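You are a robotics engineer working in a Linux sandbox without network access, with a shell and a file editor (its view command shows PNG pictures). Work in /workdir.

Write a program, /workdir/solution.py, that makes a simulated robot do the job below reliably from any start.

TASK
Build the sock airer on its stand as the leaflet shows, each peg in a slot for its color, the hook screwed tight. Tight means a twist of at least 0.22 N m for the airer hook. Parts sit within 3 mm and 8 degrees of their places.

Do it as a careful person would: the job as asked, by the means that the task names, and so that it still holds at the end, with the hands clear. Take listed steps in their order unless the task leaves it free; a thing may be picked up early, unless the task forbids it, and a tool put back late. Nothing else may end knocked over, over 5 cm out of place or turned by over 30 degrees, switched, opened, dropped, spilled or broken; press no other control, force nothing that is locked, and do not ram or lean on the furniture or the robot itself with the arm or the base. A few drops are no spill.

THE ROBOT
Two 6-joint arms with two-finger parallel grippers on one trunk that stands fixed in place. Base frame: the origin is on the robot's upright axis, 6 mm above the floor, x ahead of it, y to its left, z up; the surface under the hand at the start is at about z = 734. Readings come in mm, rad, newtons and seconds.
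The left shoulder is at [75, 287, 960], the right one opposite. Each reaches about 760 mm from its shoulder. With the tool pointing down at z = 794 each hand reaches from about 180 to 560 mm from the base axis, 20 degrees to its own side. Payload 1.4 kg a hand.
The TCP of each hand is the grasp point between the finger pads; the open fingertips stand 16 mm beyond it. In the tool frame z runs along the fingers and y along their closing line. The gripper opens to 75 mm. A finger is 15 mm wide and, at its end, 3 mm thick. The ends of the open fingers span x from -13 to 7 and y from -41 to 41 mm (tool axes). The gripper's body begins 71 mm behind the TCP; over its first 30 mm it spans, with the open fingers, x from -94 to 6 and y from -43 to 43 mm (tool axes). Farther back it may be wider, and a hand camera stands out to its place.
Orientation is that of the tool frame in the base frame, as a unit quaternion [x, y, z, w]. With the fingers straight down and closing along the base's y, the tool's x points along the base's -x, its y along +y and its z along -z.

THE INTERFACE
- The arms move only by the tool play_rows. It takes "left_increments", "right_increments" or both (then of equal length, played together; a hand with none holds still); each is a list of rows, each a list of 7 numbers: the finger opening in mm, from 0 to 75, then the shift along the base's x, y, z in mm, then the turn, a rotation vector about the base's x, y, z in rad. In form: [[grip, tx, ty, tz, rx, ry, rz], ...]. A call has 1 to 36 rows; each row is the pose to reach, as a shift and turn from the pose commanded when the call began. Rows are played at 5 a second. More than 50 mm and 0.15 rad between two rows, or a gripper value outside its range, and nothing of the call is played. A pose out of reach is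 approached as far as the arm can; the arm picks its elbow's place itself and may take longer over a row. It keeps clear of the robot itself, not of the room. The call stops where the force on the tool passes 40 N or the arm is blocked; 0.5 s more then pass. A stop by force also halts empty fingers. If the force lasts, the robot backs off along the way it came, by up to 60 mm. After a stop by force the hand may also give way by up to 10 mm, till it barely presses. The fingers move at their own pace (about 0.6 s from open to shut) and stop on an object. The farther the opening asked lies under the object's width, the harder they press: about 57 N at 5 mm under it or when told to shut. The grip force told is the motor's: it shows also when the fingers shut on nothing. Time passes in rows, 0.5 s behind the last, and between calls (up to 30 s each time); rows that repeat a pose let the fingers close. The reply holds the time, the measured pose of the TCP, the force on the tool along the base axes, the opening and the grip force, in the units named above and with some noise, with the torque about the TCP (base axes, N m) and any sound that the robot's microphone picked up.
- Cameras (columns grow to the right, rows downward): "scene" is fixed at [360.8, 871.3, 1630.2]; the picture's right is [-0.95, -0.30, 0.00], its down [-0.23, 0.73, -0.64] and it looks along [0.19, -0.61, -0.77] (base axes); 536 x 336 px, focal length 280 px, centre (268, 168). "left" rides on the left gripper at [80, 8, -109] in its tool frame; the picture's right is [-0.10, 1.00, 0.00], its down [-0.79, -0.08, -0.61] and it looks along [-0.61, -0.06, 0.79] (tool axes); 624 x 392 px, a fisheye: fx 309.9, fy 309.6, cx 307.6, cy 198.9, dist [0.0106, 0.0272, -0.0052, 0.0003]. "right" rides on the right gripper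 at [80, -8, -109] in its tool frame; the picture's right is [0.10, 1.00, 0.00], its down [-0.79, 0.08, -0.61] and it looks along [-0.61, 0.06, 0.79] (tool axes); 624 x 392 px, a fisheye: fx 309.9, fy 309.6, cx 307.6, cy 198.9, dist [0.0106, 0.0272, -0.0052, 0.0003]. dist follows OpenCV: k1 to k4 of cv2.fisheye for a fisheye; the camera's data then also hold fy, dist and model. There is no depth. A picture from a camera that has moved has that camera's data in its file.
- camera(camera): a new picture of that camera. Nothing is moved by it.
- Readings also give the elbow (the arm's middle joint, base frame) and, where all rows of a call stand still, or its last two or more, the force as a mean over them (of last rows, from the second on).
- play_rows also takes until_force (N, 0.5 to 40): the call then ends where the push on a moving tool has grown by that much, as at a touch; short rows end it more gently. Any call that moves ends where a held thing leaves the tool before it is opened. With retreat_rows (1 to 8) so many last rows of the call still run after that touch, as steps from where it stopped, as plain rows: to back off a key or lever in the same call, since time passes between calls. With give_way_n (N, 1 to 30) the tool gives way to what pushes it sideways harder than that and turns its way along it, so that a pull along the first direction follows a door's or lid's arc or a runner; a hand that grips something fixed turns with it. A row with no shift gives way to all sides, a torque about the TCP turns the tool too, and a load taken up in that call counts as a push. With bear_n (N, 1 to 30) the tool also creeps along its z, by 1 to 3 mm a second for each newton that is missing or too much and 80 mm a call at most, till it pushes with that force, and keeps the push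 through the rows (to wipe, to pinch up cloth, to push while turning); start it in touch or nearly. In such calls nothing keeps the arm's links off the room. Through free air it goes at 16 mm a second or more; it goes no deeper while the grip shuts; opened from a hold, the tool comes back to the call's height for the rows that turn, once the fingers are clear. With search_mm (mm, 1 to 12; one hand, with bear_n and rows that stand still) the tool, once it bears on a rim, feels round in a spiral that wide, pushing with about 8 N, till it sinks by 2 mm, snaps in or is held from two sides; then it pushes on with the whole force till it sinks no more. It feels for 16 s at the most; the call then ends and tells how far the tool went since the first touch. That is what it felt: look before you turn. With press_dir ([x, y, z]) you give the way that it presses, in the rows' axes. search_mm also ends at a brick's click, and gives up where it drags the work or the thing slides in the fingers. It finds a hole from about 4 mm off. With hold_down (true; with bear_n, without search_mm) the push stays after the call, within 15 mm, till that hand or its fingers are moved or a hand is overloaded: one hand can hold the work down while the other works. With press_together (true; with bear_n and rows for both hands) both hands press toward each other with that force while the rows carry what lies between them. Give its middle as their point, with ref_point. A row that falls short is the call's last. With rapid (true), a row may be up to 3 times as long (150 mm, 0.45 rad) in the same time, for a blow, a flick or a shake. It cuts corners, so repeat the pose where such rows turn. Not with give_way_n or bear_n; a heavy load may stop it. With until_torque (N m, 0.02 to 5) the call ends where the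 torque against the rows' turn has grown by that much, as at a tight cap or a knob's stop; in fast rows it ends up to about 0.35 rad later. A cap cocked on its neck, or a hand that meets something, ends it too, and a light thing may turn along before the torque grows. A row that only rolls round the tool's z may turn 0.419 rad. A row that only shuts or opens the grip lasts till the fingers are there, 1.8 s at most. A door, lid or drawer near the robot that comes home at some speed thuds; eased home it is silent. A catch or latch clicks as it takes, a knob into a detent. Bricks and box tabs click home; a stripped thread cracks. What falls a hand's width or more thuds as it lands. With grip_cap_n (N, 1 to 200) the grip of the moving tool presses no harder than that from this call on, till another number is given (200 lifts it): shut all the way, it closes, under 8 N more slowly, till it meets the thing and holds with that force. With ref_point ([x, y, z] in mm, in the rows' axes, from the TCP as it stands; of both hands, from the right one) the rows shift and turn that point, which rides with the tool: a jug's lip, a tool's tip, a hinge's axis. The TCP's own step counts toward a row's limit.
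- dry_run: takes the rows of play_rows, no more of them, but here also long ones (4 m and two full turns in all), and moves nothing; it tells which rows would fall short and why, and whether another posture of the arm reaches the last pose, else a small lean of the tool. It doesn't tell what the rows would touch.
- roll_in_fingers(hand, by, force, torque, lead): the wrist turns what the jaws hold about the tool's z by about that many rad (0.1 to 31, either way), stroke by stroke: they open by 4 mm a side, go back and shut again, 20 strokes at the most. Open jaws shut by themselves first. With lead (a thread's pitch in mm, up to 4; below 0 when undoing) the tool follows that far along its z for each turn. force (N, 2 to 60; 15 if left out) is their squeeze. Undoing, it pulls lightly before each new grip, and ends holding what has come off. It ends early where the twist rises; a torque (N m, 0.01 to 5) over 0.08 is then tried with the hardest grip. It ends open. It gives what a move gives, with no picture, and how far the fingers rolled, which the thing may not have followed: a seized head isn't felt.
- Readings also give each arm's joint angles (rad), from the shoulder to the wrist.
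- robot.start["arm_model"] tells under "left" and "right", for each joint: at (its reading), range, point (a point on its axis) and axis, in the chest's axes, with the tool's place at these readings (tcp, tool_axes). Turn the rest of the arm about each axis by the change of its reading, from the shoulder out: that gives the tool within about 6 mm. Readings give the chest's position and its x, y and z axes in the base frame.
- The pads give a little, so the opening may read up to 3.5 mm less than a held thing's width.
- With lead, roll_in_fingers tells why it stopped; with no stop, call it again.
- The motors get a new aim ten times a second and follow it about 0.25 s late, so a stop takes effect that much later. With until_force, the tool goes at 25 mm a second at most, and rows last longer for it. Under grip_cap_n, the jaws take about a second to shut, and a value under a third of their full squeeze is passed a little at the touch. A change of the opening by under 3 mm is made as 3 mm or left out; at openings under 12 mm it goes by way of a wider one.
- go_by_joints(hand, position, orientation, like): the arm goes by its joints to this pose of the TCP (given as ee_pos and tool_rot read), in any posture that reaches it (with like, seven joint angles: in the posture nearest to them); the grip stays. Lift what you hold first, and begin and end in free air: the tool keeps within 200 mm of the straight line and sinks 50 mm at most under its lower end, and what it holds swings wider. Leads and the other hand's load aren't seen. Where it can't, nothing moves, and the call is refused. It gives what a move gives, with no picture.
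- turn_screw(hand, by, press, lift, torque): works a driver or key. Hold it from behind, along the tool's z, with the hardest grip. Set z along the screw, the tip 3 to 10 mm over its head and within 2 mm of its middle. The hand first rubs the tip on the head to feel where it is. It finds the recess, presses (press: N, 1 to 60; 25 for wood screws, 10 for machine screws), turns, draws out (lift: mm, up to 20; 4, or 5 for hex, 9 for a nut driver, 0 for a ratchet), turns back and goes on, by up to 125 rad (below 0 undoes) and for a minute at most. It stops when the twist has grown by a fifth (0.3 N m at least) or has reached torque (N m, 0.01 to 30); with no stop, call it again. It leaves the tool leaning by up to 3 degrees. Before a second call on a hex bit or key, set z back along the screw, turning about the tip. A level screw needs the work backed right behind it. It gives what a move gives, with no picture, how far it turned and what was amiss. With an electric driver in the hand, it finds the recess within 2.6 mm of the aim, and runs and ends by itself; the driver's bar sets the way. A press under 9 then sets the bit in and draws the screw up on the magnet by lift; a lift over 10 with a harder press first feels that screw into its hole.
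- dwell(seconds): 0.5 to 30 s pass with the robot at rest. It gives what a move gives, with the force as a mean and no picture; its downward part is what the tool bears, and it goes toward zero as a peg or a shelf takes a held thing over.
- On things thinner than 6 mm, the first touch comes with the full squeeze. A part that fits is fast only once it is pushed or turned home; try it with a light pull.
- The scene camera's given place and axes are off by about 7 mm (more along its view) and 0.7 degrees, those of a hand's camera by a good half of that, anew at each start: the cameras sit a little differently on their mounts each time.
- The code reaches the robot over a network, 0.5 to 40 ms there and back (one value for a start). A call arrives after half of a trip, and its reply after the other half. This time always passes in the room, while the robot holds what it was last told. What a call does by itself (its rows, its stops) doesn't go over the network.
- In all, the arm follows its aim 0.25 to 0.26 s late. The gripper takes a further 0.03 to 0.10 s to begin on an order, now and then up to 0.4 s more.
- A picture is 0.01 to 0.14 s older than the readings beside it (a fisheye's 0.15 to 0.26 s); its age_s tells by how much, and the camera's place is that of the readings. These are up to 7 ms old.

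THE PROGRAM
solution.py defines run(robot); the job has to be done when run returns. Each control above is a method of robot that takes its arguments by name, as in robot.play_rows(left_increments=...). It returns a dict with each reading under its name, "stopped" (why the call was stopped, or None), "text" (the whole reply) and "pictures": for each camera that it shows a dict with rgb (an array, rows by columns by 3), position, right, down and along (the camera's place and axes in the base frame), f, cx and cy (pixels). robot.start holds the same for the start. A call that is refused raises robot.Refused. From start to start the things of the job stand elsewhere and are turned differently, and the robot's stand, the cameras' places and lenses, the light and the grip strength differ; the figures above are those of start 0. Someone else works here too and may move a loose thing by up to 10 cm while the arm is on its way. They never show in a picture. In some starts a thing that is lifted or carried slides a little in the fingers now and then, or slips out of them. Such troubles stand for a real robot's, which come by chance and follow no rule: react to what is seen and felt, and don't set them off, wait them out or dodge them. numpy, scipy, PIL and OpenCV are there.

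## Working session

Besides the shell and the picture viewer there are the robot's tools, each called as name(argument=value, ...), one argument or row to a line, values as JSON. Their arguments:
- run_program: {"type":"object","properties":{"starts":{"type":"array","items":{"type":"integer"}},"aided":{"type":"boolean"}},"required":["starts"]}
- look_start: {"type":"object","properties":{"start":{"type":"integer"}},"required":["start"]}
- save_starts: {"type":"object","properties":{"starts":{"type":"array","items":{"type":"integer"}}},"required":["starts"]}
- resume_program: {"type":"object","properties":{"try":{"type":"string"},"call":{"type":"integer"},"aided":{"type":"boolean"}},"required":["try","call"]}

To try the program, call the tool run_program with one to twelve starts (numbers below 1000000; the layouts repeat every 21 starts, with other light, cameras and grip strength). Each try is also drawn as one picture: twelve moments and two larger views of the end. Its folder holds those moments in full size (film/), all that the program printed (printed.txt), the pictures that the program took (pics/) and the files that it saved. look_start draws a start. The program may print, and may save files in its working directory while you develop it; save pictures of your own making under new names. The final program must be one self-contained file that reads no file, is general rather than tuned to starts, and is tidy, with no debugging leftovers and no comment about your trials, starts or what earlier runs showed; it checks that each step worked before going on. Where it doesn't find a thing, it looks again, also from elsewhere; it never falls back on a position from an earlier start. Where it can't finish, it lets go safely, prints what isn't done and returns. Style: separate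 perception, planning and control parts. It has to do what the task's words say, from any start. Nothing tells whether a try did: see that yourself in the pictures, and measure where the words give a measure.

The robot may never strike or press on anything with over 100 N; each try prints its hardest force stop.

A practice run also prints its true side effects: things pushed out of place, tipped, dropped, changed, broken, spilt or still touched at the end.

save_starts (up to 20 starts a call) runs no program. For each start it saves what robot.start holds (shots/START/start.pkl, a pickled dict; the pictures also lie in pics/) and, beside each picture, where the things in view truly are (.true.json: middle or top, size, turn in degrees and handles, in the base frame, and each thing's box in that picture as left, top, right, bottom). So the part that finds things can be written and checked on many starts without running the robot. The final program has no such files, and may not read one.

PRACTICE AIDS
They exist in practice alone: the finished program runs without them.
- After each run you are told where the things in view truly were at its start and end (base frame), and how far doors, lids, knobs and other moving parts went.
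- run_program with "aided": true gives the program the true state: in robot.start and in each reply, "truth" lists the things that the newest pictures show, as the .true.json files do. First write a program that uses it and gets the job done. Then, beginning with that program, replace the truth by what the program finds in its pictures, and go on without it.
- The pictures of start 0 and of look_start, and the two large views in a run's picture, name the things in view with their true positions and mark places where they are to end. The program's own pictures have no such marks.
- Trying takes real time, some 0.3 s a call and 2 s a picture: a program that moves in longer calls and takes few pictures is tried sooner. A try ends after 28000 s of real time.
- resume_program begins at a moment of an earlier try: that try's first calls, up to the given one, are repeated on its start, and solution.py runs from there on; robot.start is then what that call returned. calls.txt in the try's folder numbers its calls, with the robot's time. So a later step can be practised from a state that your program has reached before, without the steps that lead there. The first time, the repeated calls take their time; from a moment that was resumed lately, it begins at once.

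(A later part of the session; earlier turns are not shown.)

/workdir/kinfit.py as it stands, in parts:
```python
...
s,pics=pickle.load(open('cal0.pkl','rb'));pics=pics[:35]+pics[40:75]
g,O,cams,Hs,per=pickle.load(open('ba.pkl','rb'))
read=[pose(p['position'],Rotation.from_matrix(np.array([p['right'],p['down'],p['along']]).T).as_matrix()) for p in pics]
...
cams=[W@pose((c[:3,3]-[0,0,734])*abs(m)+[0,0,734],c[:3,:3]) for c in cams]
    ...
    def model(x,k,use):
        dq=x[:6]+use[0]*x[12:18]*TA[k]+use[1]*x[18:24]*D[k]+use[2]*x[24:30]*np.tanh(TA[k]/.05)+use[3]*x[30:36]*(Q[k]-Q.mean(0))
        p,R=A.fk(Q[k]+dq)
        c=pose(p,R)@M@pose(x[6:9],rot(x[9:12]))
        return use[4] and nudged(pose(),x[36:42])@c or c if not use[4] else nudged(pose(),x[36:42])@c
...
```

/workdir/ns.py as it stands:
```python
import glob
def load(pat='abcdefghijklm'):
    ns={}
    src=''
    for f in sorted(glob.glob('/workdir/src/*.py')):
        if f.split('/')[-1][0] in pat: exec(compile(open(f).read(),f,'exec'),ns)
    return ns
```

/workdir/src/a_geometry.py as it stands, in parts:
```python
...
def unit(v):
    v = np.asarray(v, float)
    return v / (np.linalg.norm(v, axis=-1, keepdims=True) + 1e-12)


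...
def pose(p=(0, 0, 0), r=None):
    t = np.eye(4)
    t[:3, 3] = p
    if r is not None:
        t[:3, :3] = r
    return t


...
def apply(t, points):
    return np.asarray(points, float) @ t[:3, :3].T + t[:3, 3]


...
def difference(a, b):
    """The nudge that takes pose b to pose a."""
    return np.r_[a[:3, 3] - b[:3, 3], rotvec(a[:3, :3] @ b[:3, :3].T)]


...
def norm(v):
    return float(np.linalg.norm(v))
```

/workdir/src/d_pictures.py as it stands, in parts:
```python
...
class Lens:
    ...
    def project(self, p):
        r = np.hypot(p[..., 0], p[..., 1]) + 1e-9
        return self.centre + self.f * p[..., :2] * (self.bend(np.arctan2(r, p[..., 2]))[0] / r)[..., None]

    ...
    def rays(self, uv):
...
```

```bash
cd /workdir; cat > kinfit3.py <<'E'
exec(open('kinfit.py').read().split("    def model(x,k,use)")[0]+"    DATA[h]=(A,I,M,Q,TA,D)" if not globals().setdefault('DATA',{}) else '')
np.set_printoptions(precision=1)
for h,(A,I,M,Q,TA,D) in DATA.items():
    m=pose([-2.9,5.86,-2.0],rot(np.array([-.37,.3,.19])*DEG)) if h=='right' else pose([.6,1.1,-.1])
    for k,i in enumerate(I):
        if h=='left' and k%3: continue
        T=cams[i]@inv(M@m);R=read[i]@inv(M);d=difference(T,R)
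        q,e=A.ik(T[:3,3],T[:3,:3],Q[k])
        print(R[:3,3].round(),d[:3],d[3:]/DEG,'q',(Q[k]/DEG).round().astype(int),'dq',(q-Q[k])/DEG,D[k].astype(int)[[0,4,5]],per[i][0])
E
python3 kinfit3.py
```

```text
1.000800853606017 0.7196096417764024 [0.15 0.35 0.6  0.32 0.48 0.34] stand (580.6966928973851+109.94424244157385j)
left mount [  79.95    7.96 -108.55] [0.15 0.2  0.16 0.06 0.07 0.04]
right mount [  80.58   -7.08 -108.34] [0.18 0.19 0.15 0.07 0.08 0.05]
[500. 408. 885.] [ 0.1 -3.3 -1.4] [-0.8  0.4  0.1] q [-26  23 111  16  70  83] dq [ 0.3  0.2 -0.   0.3 -0.3  0.7] [0 0 0] 557
[512.  87. 889.] [-0.2  2.7 -2.5] [0.5 0.6 0.3] q [23 44 65 50 88 18] dq [-0.2  0.6 -0.6  0.8  0.2 -0. ] [ 1  1 -1] 830
[484. 130. 880.] [-0.8  1.5 -2.3] [ 0.6  0.5 -0.3] q [17 31 91 34 82 24] dq [-0.   0.4 -0.3  0.6  0.2 -0.4] [-1 -1  1] 961
[446. 106. 878.] [-0.4  3.  -2.7] [0.5 0.6 0.1] q [27 26 97 34 97 26] dq [-0.3  0.4 -0.2  0.5  0.1 -0.2] [1 1 1] 1047
[420. -48. 900.] [ 1.2  4.4 -4.5] [1.1 0.4 0.3] q [41 43 65 50 80 -3] dq [-0.3  0.7 -0.5  0.8  0.6 -0.2] [ 1 -1 -1] 515
[434. 111. 914.] [-0.3  3.3 -3.4] [0.7 0.5 0.3] q [ 37  24  94  43 107 -33] dq [-0.2  0.5  0.1  0.3  0.3  0. ] [ 1 -1 -1] 464
[533. 399. 882.] [-0.9 -0.7 -0.6] [-0.7  0.3 -0.1] q [-16  44  65  55  87  38] dq [-0.1  0.3 -0.4  0.6 -0.6 -0.1] [-1 -1  1] 651
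[462. 135. 925.] [-1.2  0.3 -1.8] [0.5 0.6 0.1] q [23 32 75 57 92  0] dq [ 0.1  0.4 -0.3  0.6  0.2  0.1] [-1 -1 -1] 1031
[481. 482. 885.] [-1.1 -2.9 -2.7] [-0.8  0.6  0.1] q [-20  30  89  44  84 -83] dq [ 0.1  0.4 -0.3  0.6 -0.5  0.4] [-1 -1 -1] 824
[438. -70. 896.] [ 2.2  4.2 -4.2] [1.  0.4 0.3] q [35 48 60 51 73 56] dq [-0.4  0.9 -1.   1.1  0.5 -0.3] [ 1 -1  1] 654
[535. 290. 887.] [-0.6 -1.4 -0.9] [-0.2  0.7  0.1] q [ -3  55  44  74  74 -16] dq [ 0.1  0.9 -1.4  1.2 -0.1  0.2] [-1 -1 -1] 955
[432. -67. 906.] [ 1.1  4.9 -5.1] [1.1 0.2 0.4] q [41 46 58 52 88 31] dq [-0.3  0.3  0.3  0.2  0.6 -0.2] [ 1 -1 -1] 653
[ 409. -144.  890.] [ -0.7 -11.  -11.7] [-3.   5.6  3.3] q [ 30  12 116  29 117  57] dq [-2.   3.4 -3.   3.6 -2.2 -5.4] [0 0 0] 563
[ 418. -281.  970.] [0.6 1.8 1.1] [2.  2.9 3. ] q [-6 28 74 78 70  2] dq [ 0.   4.4 -6.   5.8 -1.5 -3.3] [-1 -1 -1] 1198
[ 394. -209.  915.] [ 2.3 -7.  -4.2] [-0.4  5.1  3.3] q [ 22  18  98  58  92 -53] dq [-1.7  4.  -4.5  5.3 -1.7 -4.9] [ 1  1 -1] 266
[ 378. -297.  922.] [ 0.6  3.1 -6.7] [0.9 3.1 3.5] q [ -8   1 119  40  65 -33] dq [ 0.2  4.1 -3.3  3.9 -1.5 -3.3] [-1 -1  1] 843
[ 408. -175.  936.] [ 3.8 -9.5 -2.7] [-1.1  5.6  3.1] q [ 29  27  83  67 102 -35] dq [-1.9  4.  -5.1  5.6 -1.7 -5. ] [ 1  1 -1] 292
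[ 417. -179.  984.] [-3.5 -1.7 -3.9] [0.6 4.1 3.6] q [ 8 18 85 69 79 70] dq [-0.6  4.2 -4.6  5.3 -1.5 -4.2] [-1 -1  1] 638
[ 397. -316.  943.] [ 0.8  3.7 -5.8] [1.2 3.4 3.5] q [ -7   7 106  52  70 -49] dq [ 0.1  4.1 -3.8  4.4 -1.5 -3.3] [-1 -1 -1] 632
[ 462. -269.  895.] [ 2.   0.3 -4.3] [1.3 3.7 3. ] q [  4  27  89  61  74 -99] dq [-0.7  4.4 -5.8  6.1 -1.6 -3.9] [ 1  1 -1] 562
[458. -29. 918.] [  3.1 -12.7 -11.1] [-3.4  4.5  4.1] q [ 40  35  75  50  95 -55] dq [-1.8  3.5 -4.3  6.1 -2.  -5.6] [1 1 1] 462
[466.  49. 891.] [ -0.2 -12.6 -12.1] [-3.   3.3  3.8] q [35 39 79 32 84 60] dq [-1.5  3.6 -5.1  6.6 -1.8 -5. ] [-1 -1  1] 1000
[ 468. -241.  878.] [-0.9 -1.8 -3.3] [0.7 4.2 3.5] q [  5  35  81  55  79 -15] dq [-0.4  4.6 -6.5  6.8 -1.5 -3.9] [-1 -1 -1] 717
[ 410. -156.  975.] [-3.  -4.9 -5.8] [-0.2  4.1  3.7] q [12 15 91 60 79 59] dq [-1.   4.1 -4.2  5.1 -1.5 -4.6] [1 1 1] 849
[ 430. -183.  887.] [ -2.4  -3.6 -14.7] [-1.5  5.4  3.5] q [ 17   7 124  24 103 103] dq [-1.4  4.2 -3.6  4.1 -1.9 -4.6] [1 1 1] 242
[ 454. -196.  910.] [-2.   1.5 -9.4] [0.1 3.8 3.6] q [  3  14 113  31  75  89] dq [-0.4  4.2 -4.3  5.  -1.6 -3.8] [-1 -1 -1] 303
[430. -20. 886.] [  0.2 -14.5  -8.8] [-2.8  4.4  3.6] q [35 33 84 43 94 40] dq [-1.8  3.6 -4.6  5.9 -1.8 -5.1] [ 1  1 -1] 1127
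[ 410. -276.  893.] [ 0.2  1.7 -7.7] [0.3 3.6 3.6] q [ -4   8 119  29  72  -9] dq [ 0.   4.3 -4.1  4.6 -1.5 -3.5] [-1 -1 -1] 919
[ 409. -247.  918.] [  3.4  -1.7 -13.4] [-1.2  4.   3.5] q [ 11  -6 132  22  81 -86] dq [-1.3  4.6 -3.2  3.6 -2.  -4.5] [ 1  1 -1] 554
[ 374. -257.  898.] [ 1.8 -3.9 -8.3] [-0.5  4.5  3.6] q [ 13   0 125  35  87 -56] dq [-1.4  4.3 -3.5  4.  -1.9 -4.7] [1 1 1] 460
[ 465. -214.  887.] [ 3.  -4.5 -9.4] [-0.6  5.   3.4] q [ 21  24 100  44  98 -90] dq [-1.5  3.7 -4.3  4.9 -1.9 -4.7] [ 1  1 -1] 793
[420. -40. 884.] [  2.2 -14.8 -12.9] [-3.4  3.8  3.6] q [ 35  22 103  23  90   9] dq [-2.   3.4 -3.5  5.3 -2.1 -5.3] [ 1 -1  1] 761
[ 463. -235.  885.] [ 1.  -3.1 -0.8] [0.9 4.6 3.3] q [ 12  45  63  74  90 -28] dq [-0.6  5.3 -8.4  7.4 -1.4 -4.1] [-1 -1 -1] 494
[437.  10. 912.] [  7.5 -13.6 -12.9] [-4.6  4.2  3.7] q [ 49  35  80  43 107 -56] dq [-2.1  3.  -3.2  4.9 -2.  -5.7] [ 1  1 -1] 401
[537. -70. 905.] [-1.  -6.3 -9.5] [-1.1  3.9  3.5] q [  26   48   54   66   77 -105] dq [-1.1  5.1 -8.   7.9 -1.4 -4.6] [-1 -1 -1] 1077
[523. -14. 914.] [ -5.7 -14.1  -7.9] [-2.6  4.3  3.6] q [ 35  59  33  67  92 -31] dq [-1.1  4.6 -7.9  8.3 -1.8 -4.4] [1 1 1] 809
[442. -14. 921.] [ -1.5  -9.  -12.4] [-2.2  3.4  3.7] q [27 26 95 31 75 71] dq [-1.3  3.8 -4.4  6.  -1.8 -4.9] [-1 -1  1] 939
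[ 441. -196.  887.] [-2.2 -0.3 -2.7] [0.9 3.8 3.4] q [ 3 26 97 48 74 61] dq [-0.4  4.2 -5.4  6.  -1.5 -3.8] [-1 -1 -1] 585
[ 378. -228.  937.] [  3.   -7.2 -10.5] [-2.2  5.   3.6] q [ 24  -5 124  33 102 -42] dq [-2.1  3.8 -2.6  3.3 -2.4 -5.2] [ 1  1 -1] 546
[ 447. -211.  979.] [ 2.4 -4.2 -4.8] [-0.5  5.2  3.4] q [ 23  29  71  78 101 -69] dq [-1.2  4.  -5.2  5.4 -1.5 -4.7] [-1 -1 -1] 321
[478.   6. 883.] [ -4.  -18.2  -6.8] [-3.1  4.7  3.4] q [38 58 39 67 92 -7] dq [-1.4  4.7 -7.8  8.6 -1.4 -4.7] [ 1 -1  1] 525
[ 466. -214.  946.] [ 3.  -3.8 -6.8] [-0.8  5.8  3.4] q [ 24  30  78  68 106 -75] dq [-1.2  4.2 -5.3  5.6 -1.6 -4.7] [-1  1 -1] 488
[418. 107. 884.] [  7.4 -20.5  -8.8] [-5.1  3.9  3.4] q [ 54  57  44  58 112  16] dq [-2.1  4.  -6.4  6.8 -1.8 -5.5] [1 1 1] 617
[ 421. -165.  932.] [-4.3 -4.2 -5.3] [-0.2  5.   3.6] q [15 21 91 60 92 71] dq [-0.9  4.  -4.5  5.2 -1.5 -4.4] [-1 -1  1] 550
[ 406. -284.  963.] [-0.2  2.6 -0.7] [1.7 3.  3.2] q [-8 20 87 68 67 -5] dq [ 0.1  4.1 -4.8  5.3 -1.5 -3.3] [-1 -1 -1] 1131
[ 424. -197.  931.] [-2.1 -5.3 -1.8] [0.3 4.6 3.3] q [12 26 83 64 87 24] dq [-1.   4.3 -5.5  6.  -1.5 -4.2] [1 1 1] 906
[ 420. -451.  821.] [ 1.7  8.5 -2.2] [3.2 3.7 3.4] q [-21  37  92  45  88 -21] dq [ 0.7  4.  -5.9  6.6 -1.8 -2.5] [-1  1 -1] 338
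```

```bash
cd /workdir; cat > kinfit2.py <<'E'
exec(open('kinfit.py').read().split("    def model(x,k,use)")[0]+"    DATA[h]=(A,I,M,Q,TA,D)" if not globals().setdefault('DATA',{}) else '')
for h,(A,I,M,Q,TA,D) in DATA.items():
    names=[];pri=[]
    def add(n,s): names.append(n);pri.append(s)
    for j in range(6): add(f'off{j}',.1)
    for k in range(6): add(f'mount{k}',5 if k<3 else .007)
    for j in range(6):
        for k in range(6): add(f'link{j}_{"xyzabc"[k]}',(30 if j==0 else 5) if k<3 else .02)
    for nm,sg in(('comp',.01),('dir',.005),('load',.005),('gain',.03),('sin',.02),('cos',.02),('sin2',.01),('cos2',.01)):
        for j in range(6): add(f'{nm}_{j}',sg)
    pri=np.array(pri)
    def model(x,k):
        q=Q[k];b=np.array([TA[k],D[k],np.tanh(TA[k]/.05),q-Q.mean(0),np.sin(q),np.cos(q),np.sin(2*q),np.cos(2*q)])
        q=q+x[:6]+(x[48:].reshape(-1,6)*b).sum(0)
        T=np.eye(4)
        for j in range(6):
            e=x[12+6*j:18+6*j];R=rot(e[3:])@rot(A.ax[j]*(q[j]-A.q0[j]))
            T=T@pose(A.pt[j]+e[:3]-R@A.pt[j],R)
        return T@pose(A.p0,A.R0)@M@pose(x[6:9],rot(x[9:12]))
    L=np.array([np.linalg.cholesky(np.linalg.inv(np.linalg.inv(Hs[i])*4+np.diag([.25]*3+[.001]*3)**2)).T for i in I])
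    def raw(x): return np.array([difference(cams[i],model(x,k)) for k,i in enumerate(I)])
    def res(x): return np.einsum('nij,nj->ni',L,raw(x)).ravel()
    x=np.zeros(len(pri))
    for it in range(3):
        r=res(x);J=np.array([(r-res(x+np.eye(len(x))[k]*pri[k]*1e-3))*1e3 for k in range(len(x))]).T
        y=r+J@(x/pri);x=np.linalg.solve(J.T@J+np.eye(len(x)),J.T@y)*pri
    print(h,'full rms',(raw(x)*[1,1,1,57.3,57.3,57.3]).std(0),res(x)@res(x))
    sel=list(range(15))
    def fit(sel):
        Js=J[:,sel];z=np.linalg.solve(Js.T@Js+np.eye(len(sel)),Js.T@y);e=y-Js@z;return e@e+z@z,z,e
    print(fit(sel)[0])
    for it in range(8):
        c=[(fit(sel+[k])[0],k) for k in range(len(x)) if k not in sel];c.sort();sel.append(c[0][1])
        v,z,e=fit(sel);print(names[sel[-1]],round(v),[(names[k],round(v)) for v,k in c[1:4]])
    print({names[k]:round(float(zz*pri[k]*(1 if pri[k]>1 else 57.3)),2) for k,zz in zip(sel,z)})
    if h=='right':
        x=np.zeros(len(pri));x[sel]=z*pri[sel]
        np.set_printoptions(precision=1)
        R=raw(x)
        for k,i in enumerate(I):
            if np.abs(R[k,:3]).max()>1: print(k,R[k]*[1,1,1,57,57,57],np.sqrt(np.diag(np.linalg.inv(Hs[i])))[:3]*10,pics[i]['age_s'],(Q[k]-Q[k-1])/DEG)
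E
python3 kinfit2.py
```

```text
1.000800853606017 0.7196096417764024 [0.15 0.35 0.6  0.32 0.48 0.34] stand (580.6966928973851+109.94424244157385j)
left mount [  79.95    7.96 -108.55] [0.15 0.2  0.16 0.06 0.07 0.04]
right mount [  80.58   -7.08 -108.34] [0.18 0.19 0.15 0.07 0.08 0.05]
left full rms [0.34 0.46 0.31 0.08 0.06 0.08] 221.79330695879304
1992.076953456809
link0_b 823 [('link4_x', 1700), ('link5_x', 1742), ('link0_a', 1768)]
dir_0 634 [('load_4', 690), ('sin2_4', 702), ('cos_4', 704)]
load_4 485 [('sin2_4', 505), ('cos_4', 508), ('gain_4', 508)]
sin2_5 418 [('sin_5', 422), ('dir_5', 425), ('load_5', 431)]
dir_5 376 [('comp_2', 386), ('comp_3', 392), ('link4_z', 392)]
comp_2 344 [('comp_3', 346), ('link4_z', 350), ('dir_4', 358)]
dir_4 325 [('dir_2', 333), ('dir_1', 334), ('dir_3', 335)]
dir_2 313 [('dir_1', 313), ('dir_3', 315), ('comp_3', 315)]
{'off0': -0.08, 'off1': 1.05, 'off2': -0.75, 'off3': 0.15, 'off4': -0.19, 'off5': 0.13, 'mount0': 0.63, 'mount1': 1.4, 'mount2': -0.39, 'mount3': 0.01, 'mount4': -0.04, 'mount5': -0.05, 'link0_x': 3.38, 'link0_y': -0.24, 'link0_z': -0.13, 'link0_b': -1.2, 'dir_0': -0.11, 'load_4': 0.13, 'sin2_5': -0.1, 'dir_5': -0.07, 'comp_2': 0.25, 'dir_4': -0.06, 'dir_2': 0.03}
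right full rms [0.99 0.55 0.49 0.11 0.11 0.1 ] 634.3060957026053
2357.9492234916606
link1_x 1833 [('link4_z', 1837), ('link5_x', 1899), ('link4_x', 1920)]
dir_0 1646 [('comp_3', 1649), ('comp_2', 1682), ('link4_z', 1690)]
comp_3 1465 [('comp_2', 1502), ('dir_3', 1506), ('link0_a', 1510)]
gain_2 1352 [('sin_3', 1360), ('cos_2', 1363), ('cos2_3', 1375)]
dir_1 1291 [('link0_b', 1305), ('sin2_2', 1306), ('link5_x', 1308)]
sin2_2 1239 [('link0_b', 1245), ('cos_2', 1247), ('link2_a', 1249)]
link0_b 1191 [('link0_a', 1196), ('link2_a', 1200), ('link2_b', 1200)]
load_4 1076 [('comp_4', 1117), ('sin2_4', 1129), ('cos_4', 1132)]
{'off0': -0.15, 'off1': 0.69, 'off2': -1.2, 'off3': 5.49, 'off4': -1.69, 'off5': -3.57, 'mount0': -2.7, 'mount1': 5.94, 'mount2': -2.33, 'mount3': -0.38, 'mount4': 0.25, 'mount5': 0.21, 'link0_x': 20.38, 'link0_y': -2.03, 'link0_z': -9.02, 'link1_x': -3.17, 'dir_0': -0.11, 'comp_3': 0.66, 'gain_2': -0.87, 'dir_1': -0.06, 'sin2_2': -0.45, 'link0_b': -0.53, 'load_4': 0.18}
4 [ 2.1 -0.1  0.2  0.   0.3 -0.1] [3.5 2.3 2.1] 0.218 [ 37.   25.9 -35.6  27.6  36.4  -2.5]
21 [ 1.   1.2 -0.8 -0.2  0.   0.2] [1.9 1.6 2. ] 0.209 [ 37.4 -10.3  16.4 -31.5  17.3 -28.2]
23 [-5.8  0.4  2.6  0.2 -0.2 -0.1] [2.2 1.  2.2] 0.224 [  8.4  10.4 -21.    0.9  14.6  73.7]
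27 [ 1.1  0.9  0.1 -0.  -0.2  0. ] [4.8 3.1 1.8] 0.214 [ -0.8  33.5 -52.8  45.   -1.3 -27.7]
28 [-4.  -0.9  1.6 -0.4  0.2 -0.1] [1.9 1.3 1.9] 0.204 [ 14.2  29.5 -31.6 -11.6  -8.5  62.3]
29 [ 1.   1.1  0.1 -0.   0.   0. ] [3.2 2.  1.4] 0.203 [-13.6 -28.4  39.1   1.3  13.5 -68.3]
30 [ 2.1  1.2  1.6 -0.  -0.2 -0.1] [1.5 1.4 1.5] 0.223 [ 30.1  27.1 -34.5 -10.5   6.2  91.3]
34 [-1.4  0.6  1.   0.   0.2 -0.2] [1.2 1.5 1.5] 0.196 [-33.   10.9   8.8 -18.2   1.1 -44.8]
```

```bash
cd /workdir; cat > meas.py <<'E'
import pickle,cv2,sys,numpy as np
import ns,geo
N=ns.load();globals().update({k:v for k,v in N.items() if not k.startswith('_')})
np.set_printoptions(precision=2,suppress=True,linewidth=200)
s,allp=pickle.load(open('cal0.pkl','rb'));pics=allp[:35]+allp[40:75]
g,O,cams,Hs,per=pickle.load(open('ba.pkl','rb'));S=g['P']/100
L=Lens(pics[0])
def rect(rgb,cam,o,u,v,U,V,k=6,S=S):
    a,b=np.meshgrid(np.arange(U[0],U[1],1/k),np.arange(V[1],V[0],-1/k))
    P=np.array(o)+S*(a[...,None]*np.array(u)+b[...,None]*np.array(v))
    uv=L.project(apply(inv(cam),P)).astype(np.float32)
    im=cv2.remap(np.ascontiguousarray(rgb[...,::-1]),uv,None,cv2.INTER_CUBIC)
    for x in range(int(np.ceil(U[0]/5))*5,int(U[1]),5):
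        for y in range(int(np.ceil(V[0]/5))*5,int(V[1]),5):
            c=(int((x-U[0])*k),int((V[1]-y)*k))
            cv2.circle(im,c,2 if x%10==0 and y%10==0 else 0,(255,0,0) if x==0 or y==0 else (0,0,255),-1)
    return im
E
python3 - <<'E'
exec(open('meas.py').read())
# knob centre by triangulating green blobs
A=np.zeros((3,3));b=np.zeros(3);use=[]
for i,p in enumerate(pics[:35]):
    r=p['rgb'].astype(float);m=((r[...,1]>1.35*r[...,0])&(r[...,1]>1.2*r[...,2])&(r[...,1]>50)).astype(np.uint8)
    n,l,st,c=cv2.connectedComponentsWithStats(m)
    if n<2: continue
    k=1+st[1:,4].argmax()
    if st[k,4]<300 or st[k,1]<2: continue
    d=cams[i][:3,:3]@L.rays(c[k]);Q=np.eye(3)-np.outer(d,d);A+=Q;b+=Q@cams[i][:3,3];use.append((i,int(st[k,4]),d.round(2).tolist()))
K=np.linalg.solve(A,b);print(K,use)
ims=[]
for i in(8,29,13):
    d=unit(K-cams[i][:3,3])
    ims.append(rect(pics[i]['rgb'],cams[i],K,unit([1,0,-.17]),Y,(-20,68),(-25,35)))
row1=np.hstack(ims)
# pins in side view
def side(i,o,V):
    d=o-cams[i][:3,3];u=unit(np.cross(Z,d));return rect(pics[i]['rgb'],cams[i],o,u,Z,(-11,11),V,8)
ims=[]
for o,V in((apply(O[5],[50*S,0,75*S]),(-6,39)),(apply(O[3],[0,0,14*S]),(-6,39)),(apply(O[3],[-100*S,0,14*S]),(-6,39))):
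    c=[]
    for i in range(35):
        pc=apply(inv(cams[i]),o+[0,0,15]);uv=L.project(pc);d=unit(o-cams[i][:3,3])
        if 20<uv[0]<600 and 15<uv[1]<150: c.append((np.hypot(*d[:2])/norm(pc),i))
    for _,i in sorted(c)[::-1][:3]: ims.append(side(i,o,V))
row2=np.hstack(ims)
cv2.imwrite('v/a.png',np.vstack([row1,row2]))
E
```

```text
[448.9  107.5  748.95] [(5, 679, [0.04, -0.61, -0.8]), (7, 579, [-0.07, -0.72, -0.69]), (8, 726, [-0.35, -0.41, -0.85]), (9, 1378, [0.54, -0.08, -0.84]), (10, 870, [0.37, -0.44, -0.82]), (11, 560, [0.12, 0.26, -0.96]), (13, 676, [-0.35, -0.57, -0.74]), (14, 582, [0.07, -0.45, -0.89]), (15, 854, [0.31, -0.28, -0.91]), (16, 555, [0.07, -0.31, -0.95]), (19, 573, [0.16, 0.51, -0.85]), (21, 876, [0.31, -0.27, -0.91]), (22, 384, [-0.02, -0.77, -0.63]), (23, 630, [0.09, -0.58, -0.81]), (26, 909, [0.23, -0.47, -0.85]), (27, 839, [0.35, 0.48, -0.81]), (29, 906, [-0.22, 0.14, -0.97]), (30, 526, [0.02, -0.73, -0.69]), (31, 981, [-0.13, -0.56, -0.82]), (32, 1265, [0.46, 0.35, -0.81]), (33, 1073, [0.44, 0.42, -0.8])]
```

View /workdir/v/a.png

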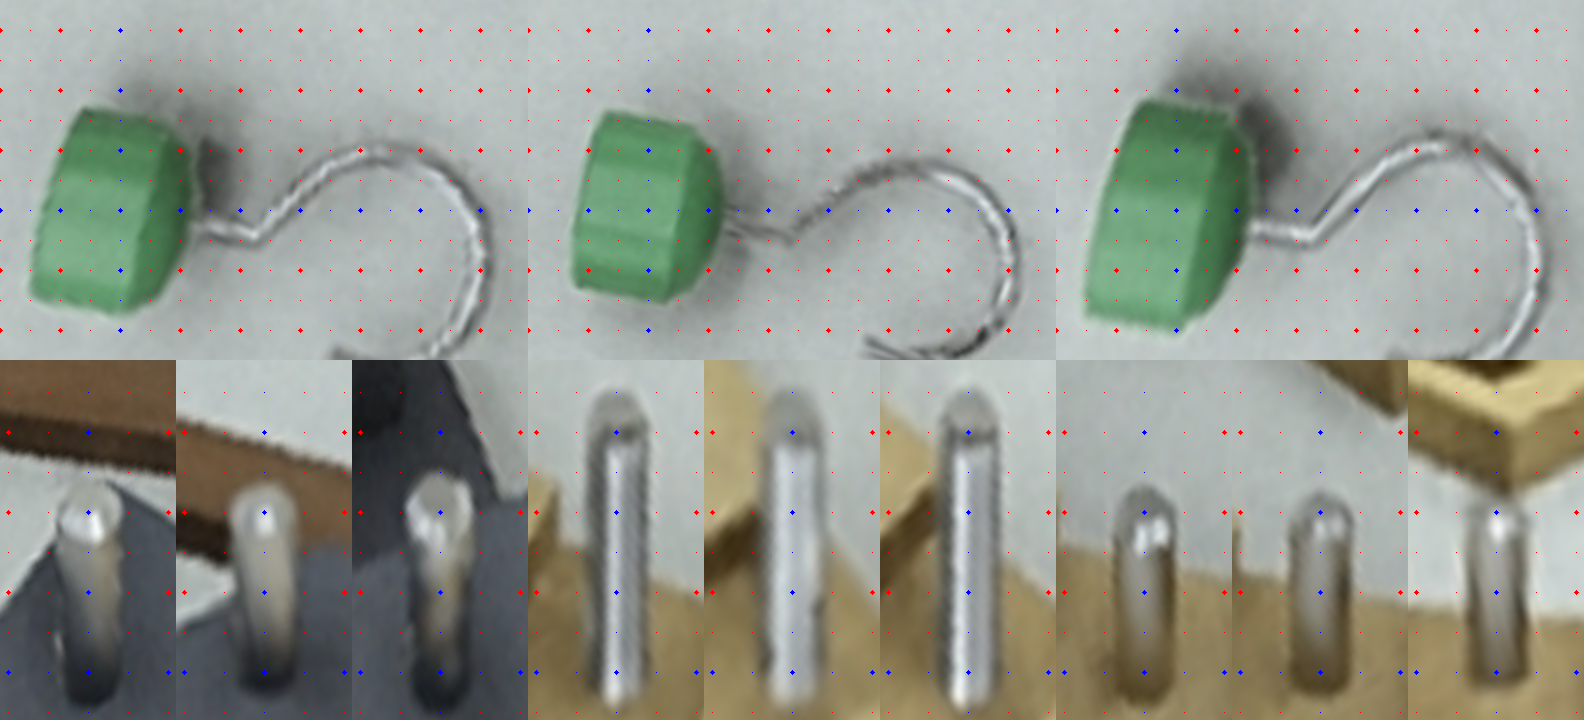

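```bash
cd /workdir; python3 - <<'E'
exec(open('meas.py').read())
def readcam(p): return pose(p['position'],Rotation.from_matrix(np.array([p['right'],p['down'],p['along']]).T).as_matrix())
ims=[]
for h,I,m in(('left',(34,35,36,37,38),pose([.6,1.3,-.3])),('right',(74,75,76,77,78),pose([-2.75,5.9,-2.3],rot(np.array([-.38,.26,.21])*DEG)))):
    p=allp[I[0]];T=pose(p['read'][h+'_ee_pos'],Rotation.from_quat(p['read'][h+'_tool_rot']).as_matrix())
    M=inv(T)@readcam(p)@m;print(h,M[:3,3],[allp[i]['read'][h+'_finger_gap'] for i in I])
    for sg in(-1,1): ims.append(rect(p['rgb'],M,[0,sg*37.6,0],-X,-Z,(-20,110),(-25,95),3,1))
    for i in I:
        gp=allp[i]['read'][h+'_finger_gap'];print(gp,L.project(apply(inv(M),[[0,-gp/2-1.5,16],[0,gp/2+1.5,16]])).ravel())
row=np.hstack(ims)
def grid(i,x0,x1,y0,y1,k):
    im=cv2.resize(np.clip(allp[i]['rgb'][y0:y1,x0:x1,::-1]*1.0/255,0,1)**.6*255,None,fx=k,fy=k,interpolation=cv2.INTER_CUBIC).clip(0,255).astype(np.uint8)
    for x in range(x0,x1,20):
        for y in range(y0,y1,20): cv2.circle(im,(int((x-x0+.5)*k),int((y-y0+.5)*k)),2 if x%100==0 and y%100==0 else 1,(0,0,255),-1)
    return im
r2=np.hstack([grid(74,100,520,120,392,2),grid(76,140,500,120,392,2)])
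cv2.imwrite('v/a.png',np.vstack([row,r2]))
E
```

```text
left [  78.92    8.52 -109.52] [75.2, 50.0, 28.0, 14.0, 0.0]
75.2 [228.11 176.86 387.25 163.38]
50.0 [252.5  174.47 361.59 165.21]
28.0 [274.56 172.4  338.79 166.95]
14.0 [288.88 171.12 324.19 168.12]
0.0 [303.36 169.86 309.59 169.33]
right [  77.06   -9.77 -113.65] [75.2, 50.0, 28.0, 14.0, 0.0]
75.2 [231.29 154.26 387.96 167.02]
50.0 [256.65 155.89 364.   164.65]
28.0 [279.14 157.47 342.32 162.64]
14.0 [293.52 158.56 328.25 161.4 ]
0.0 [307.88 159.69 314.01 160.19]
```

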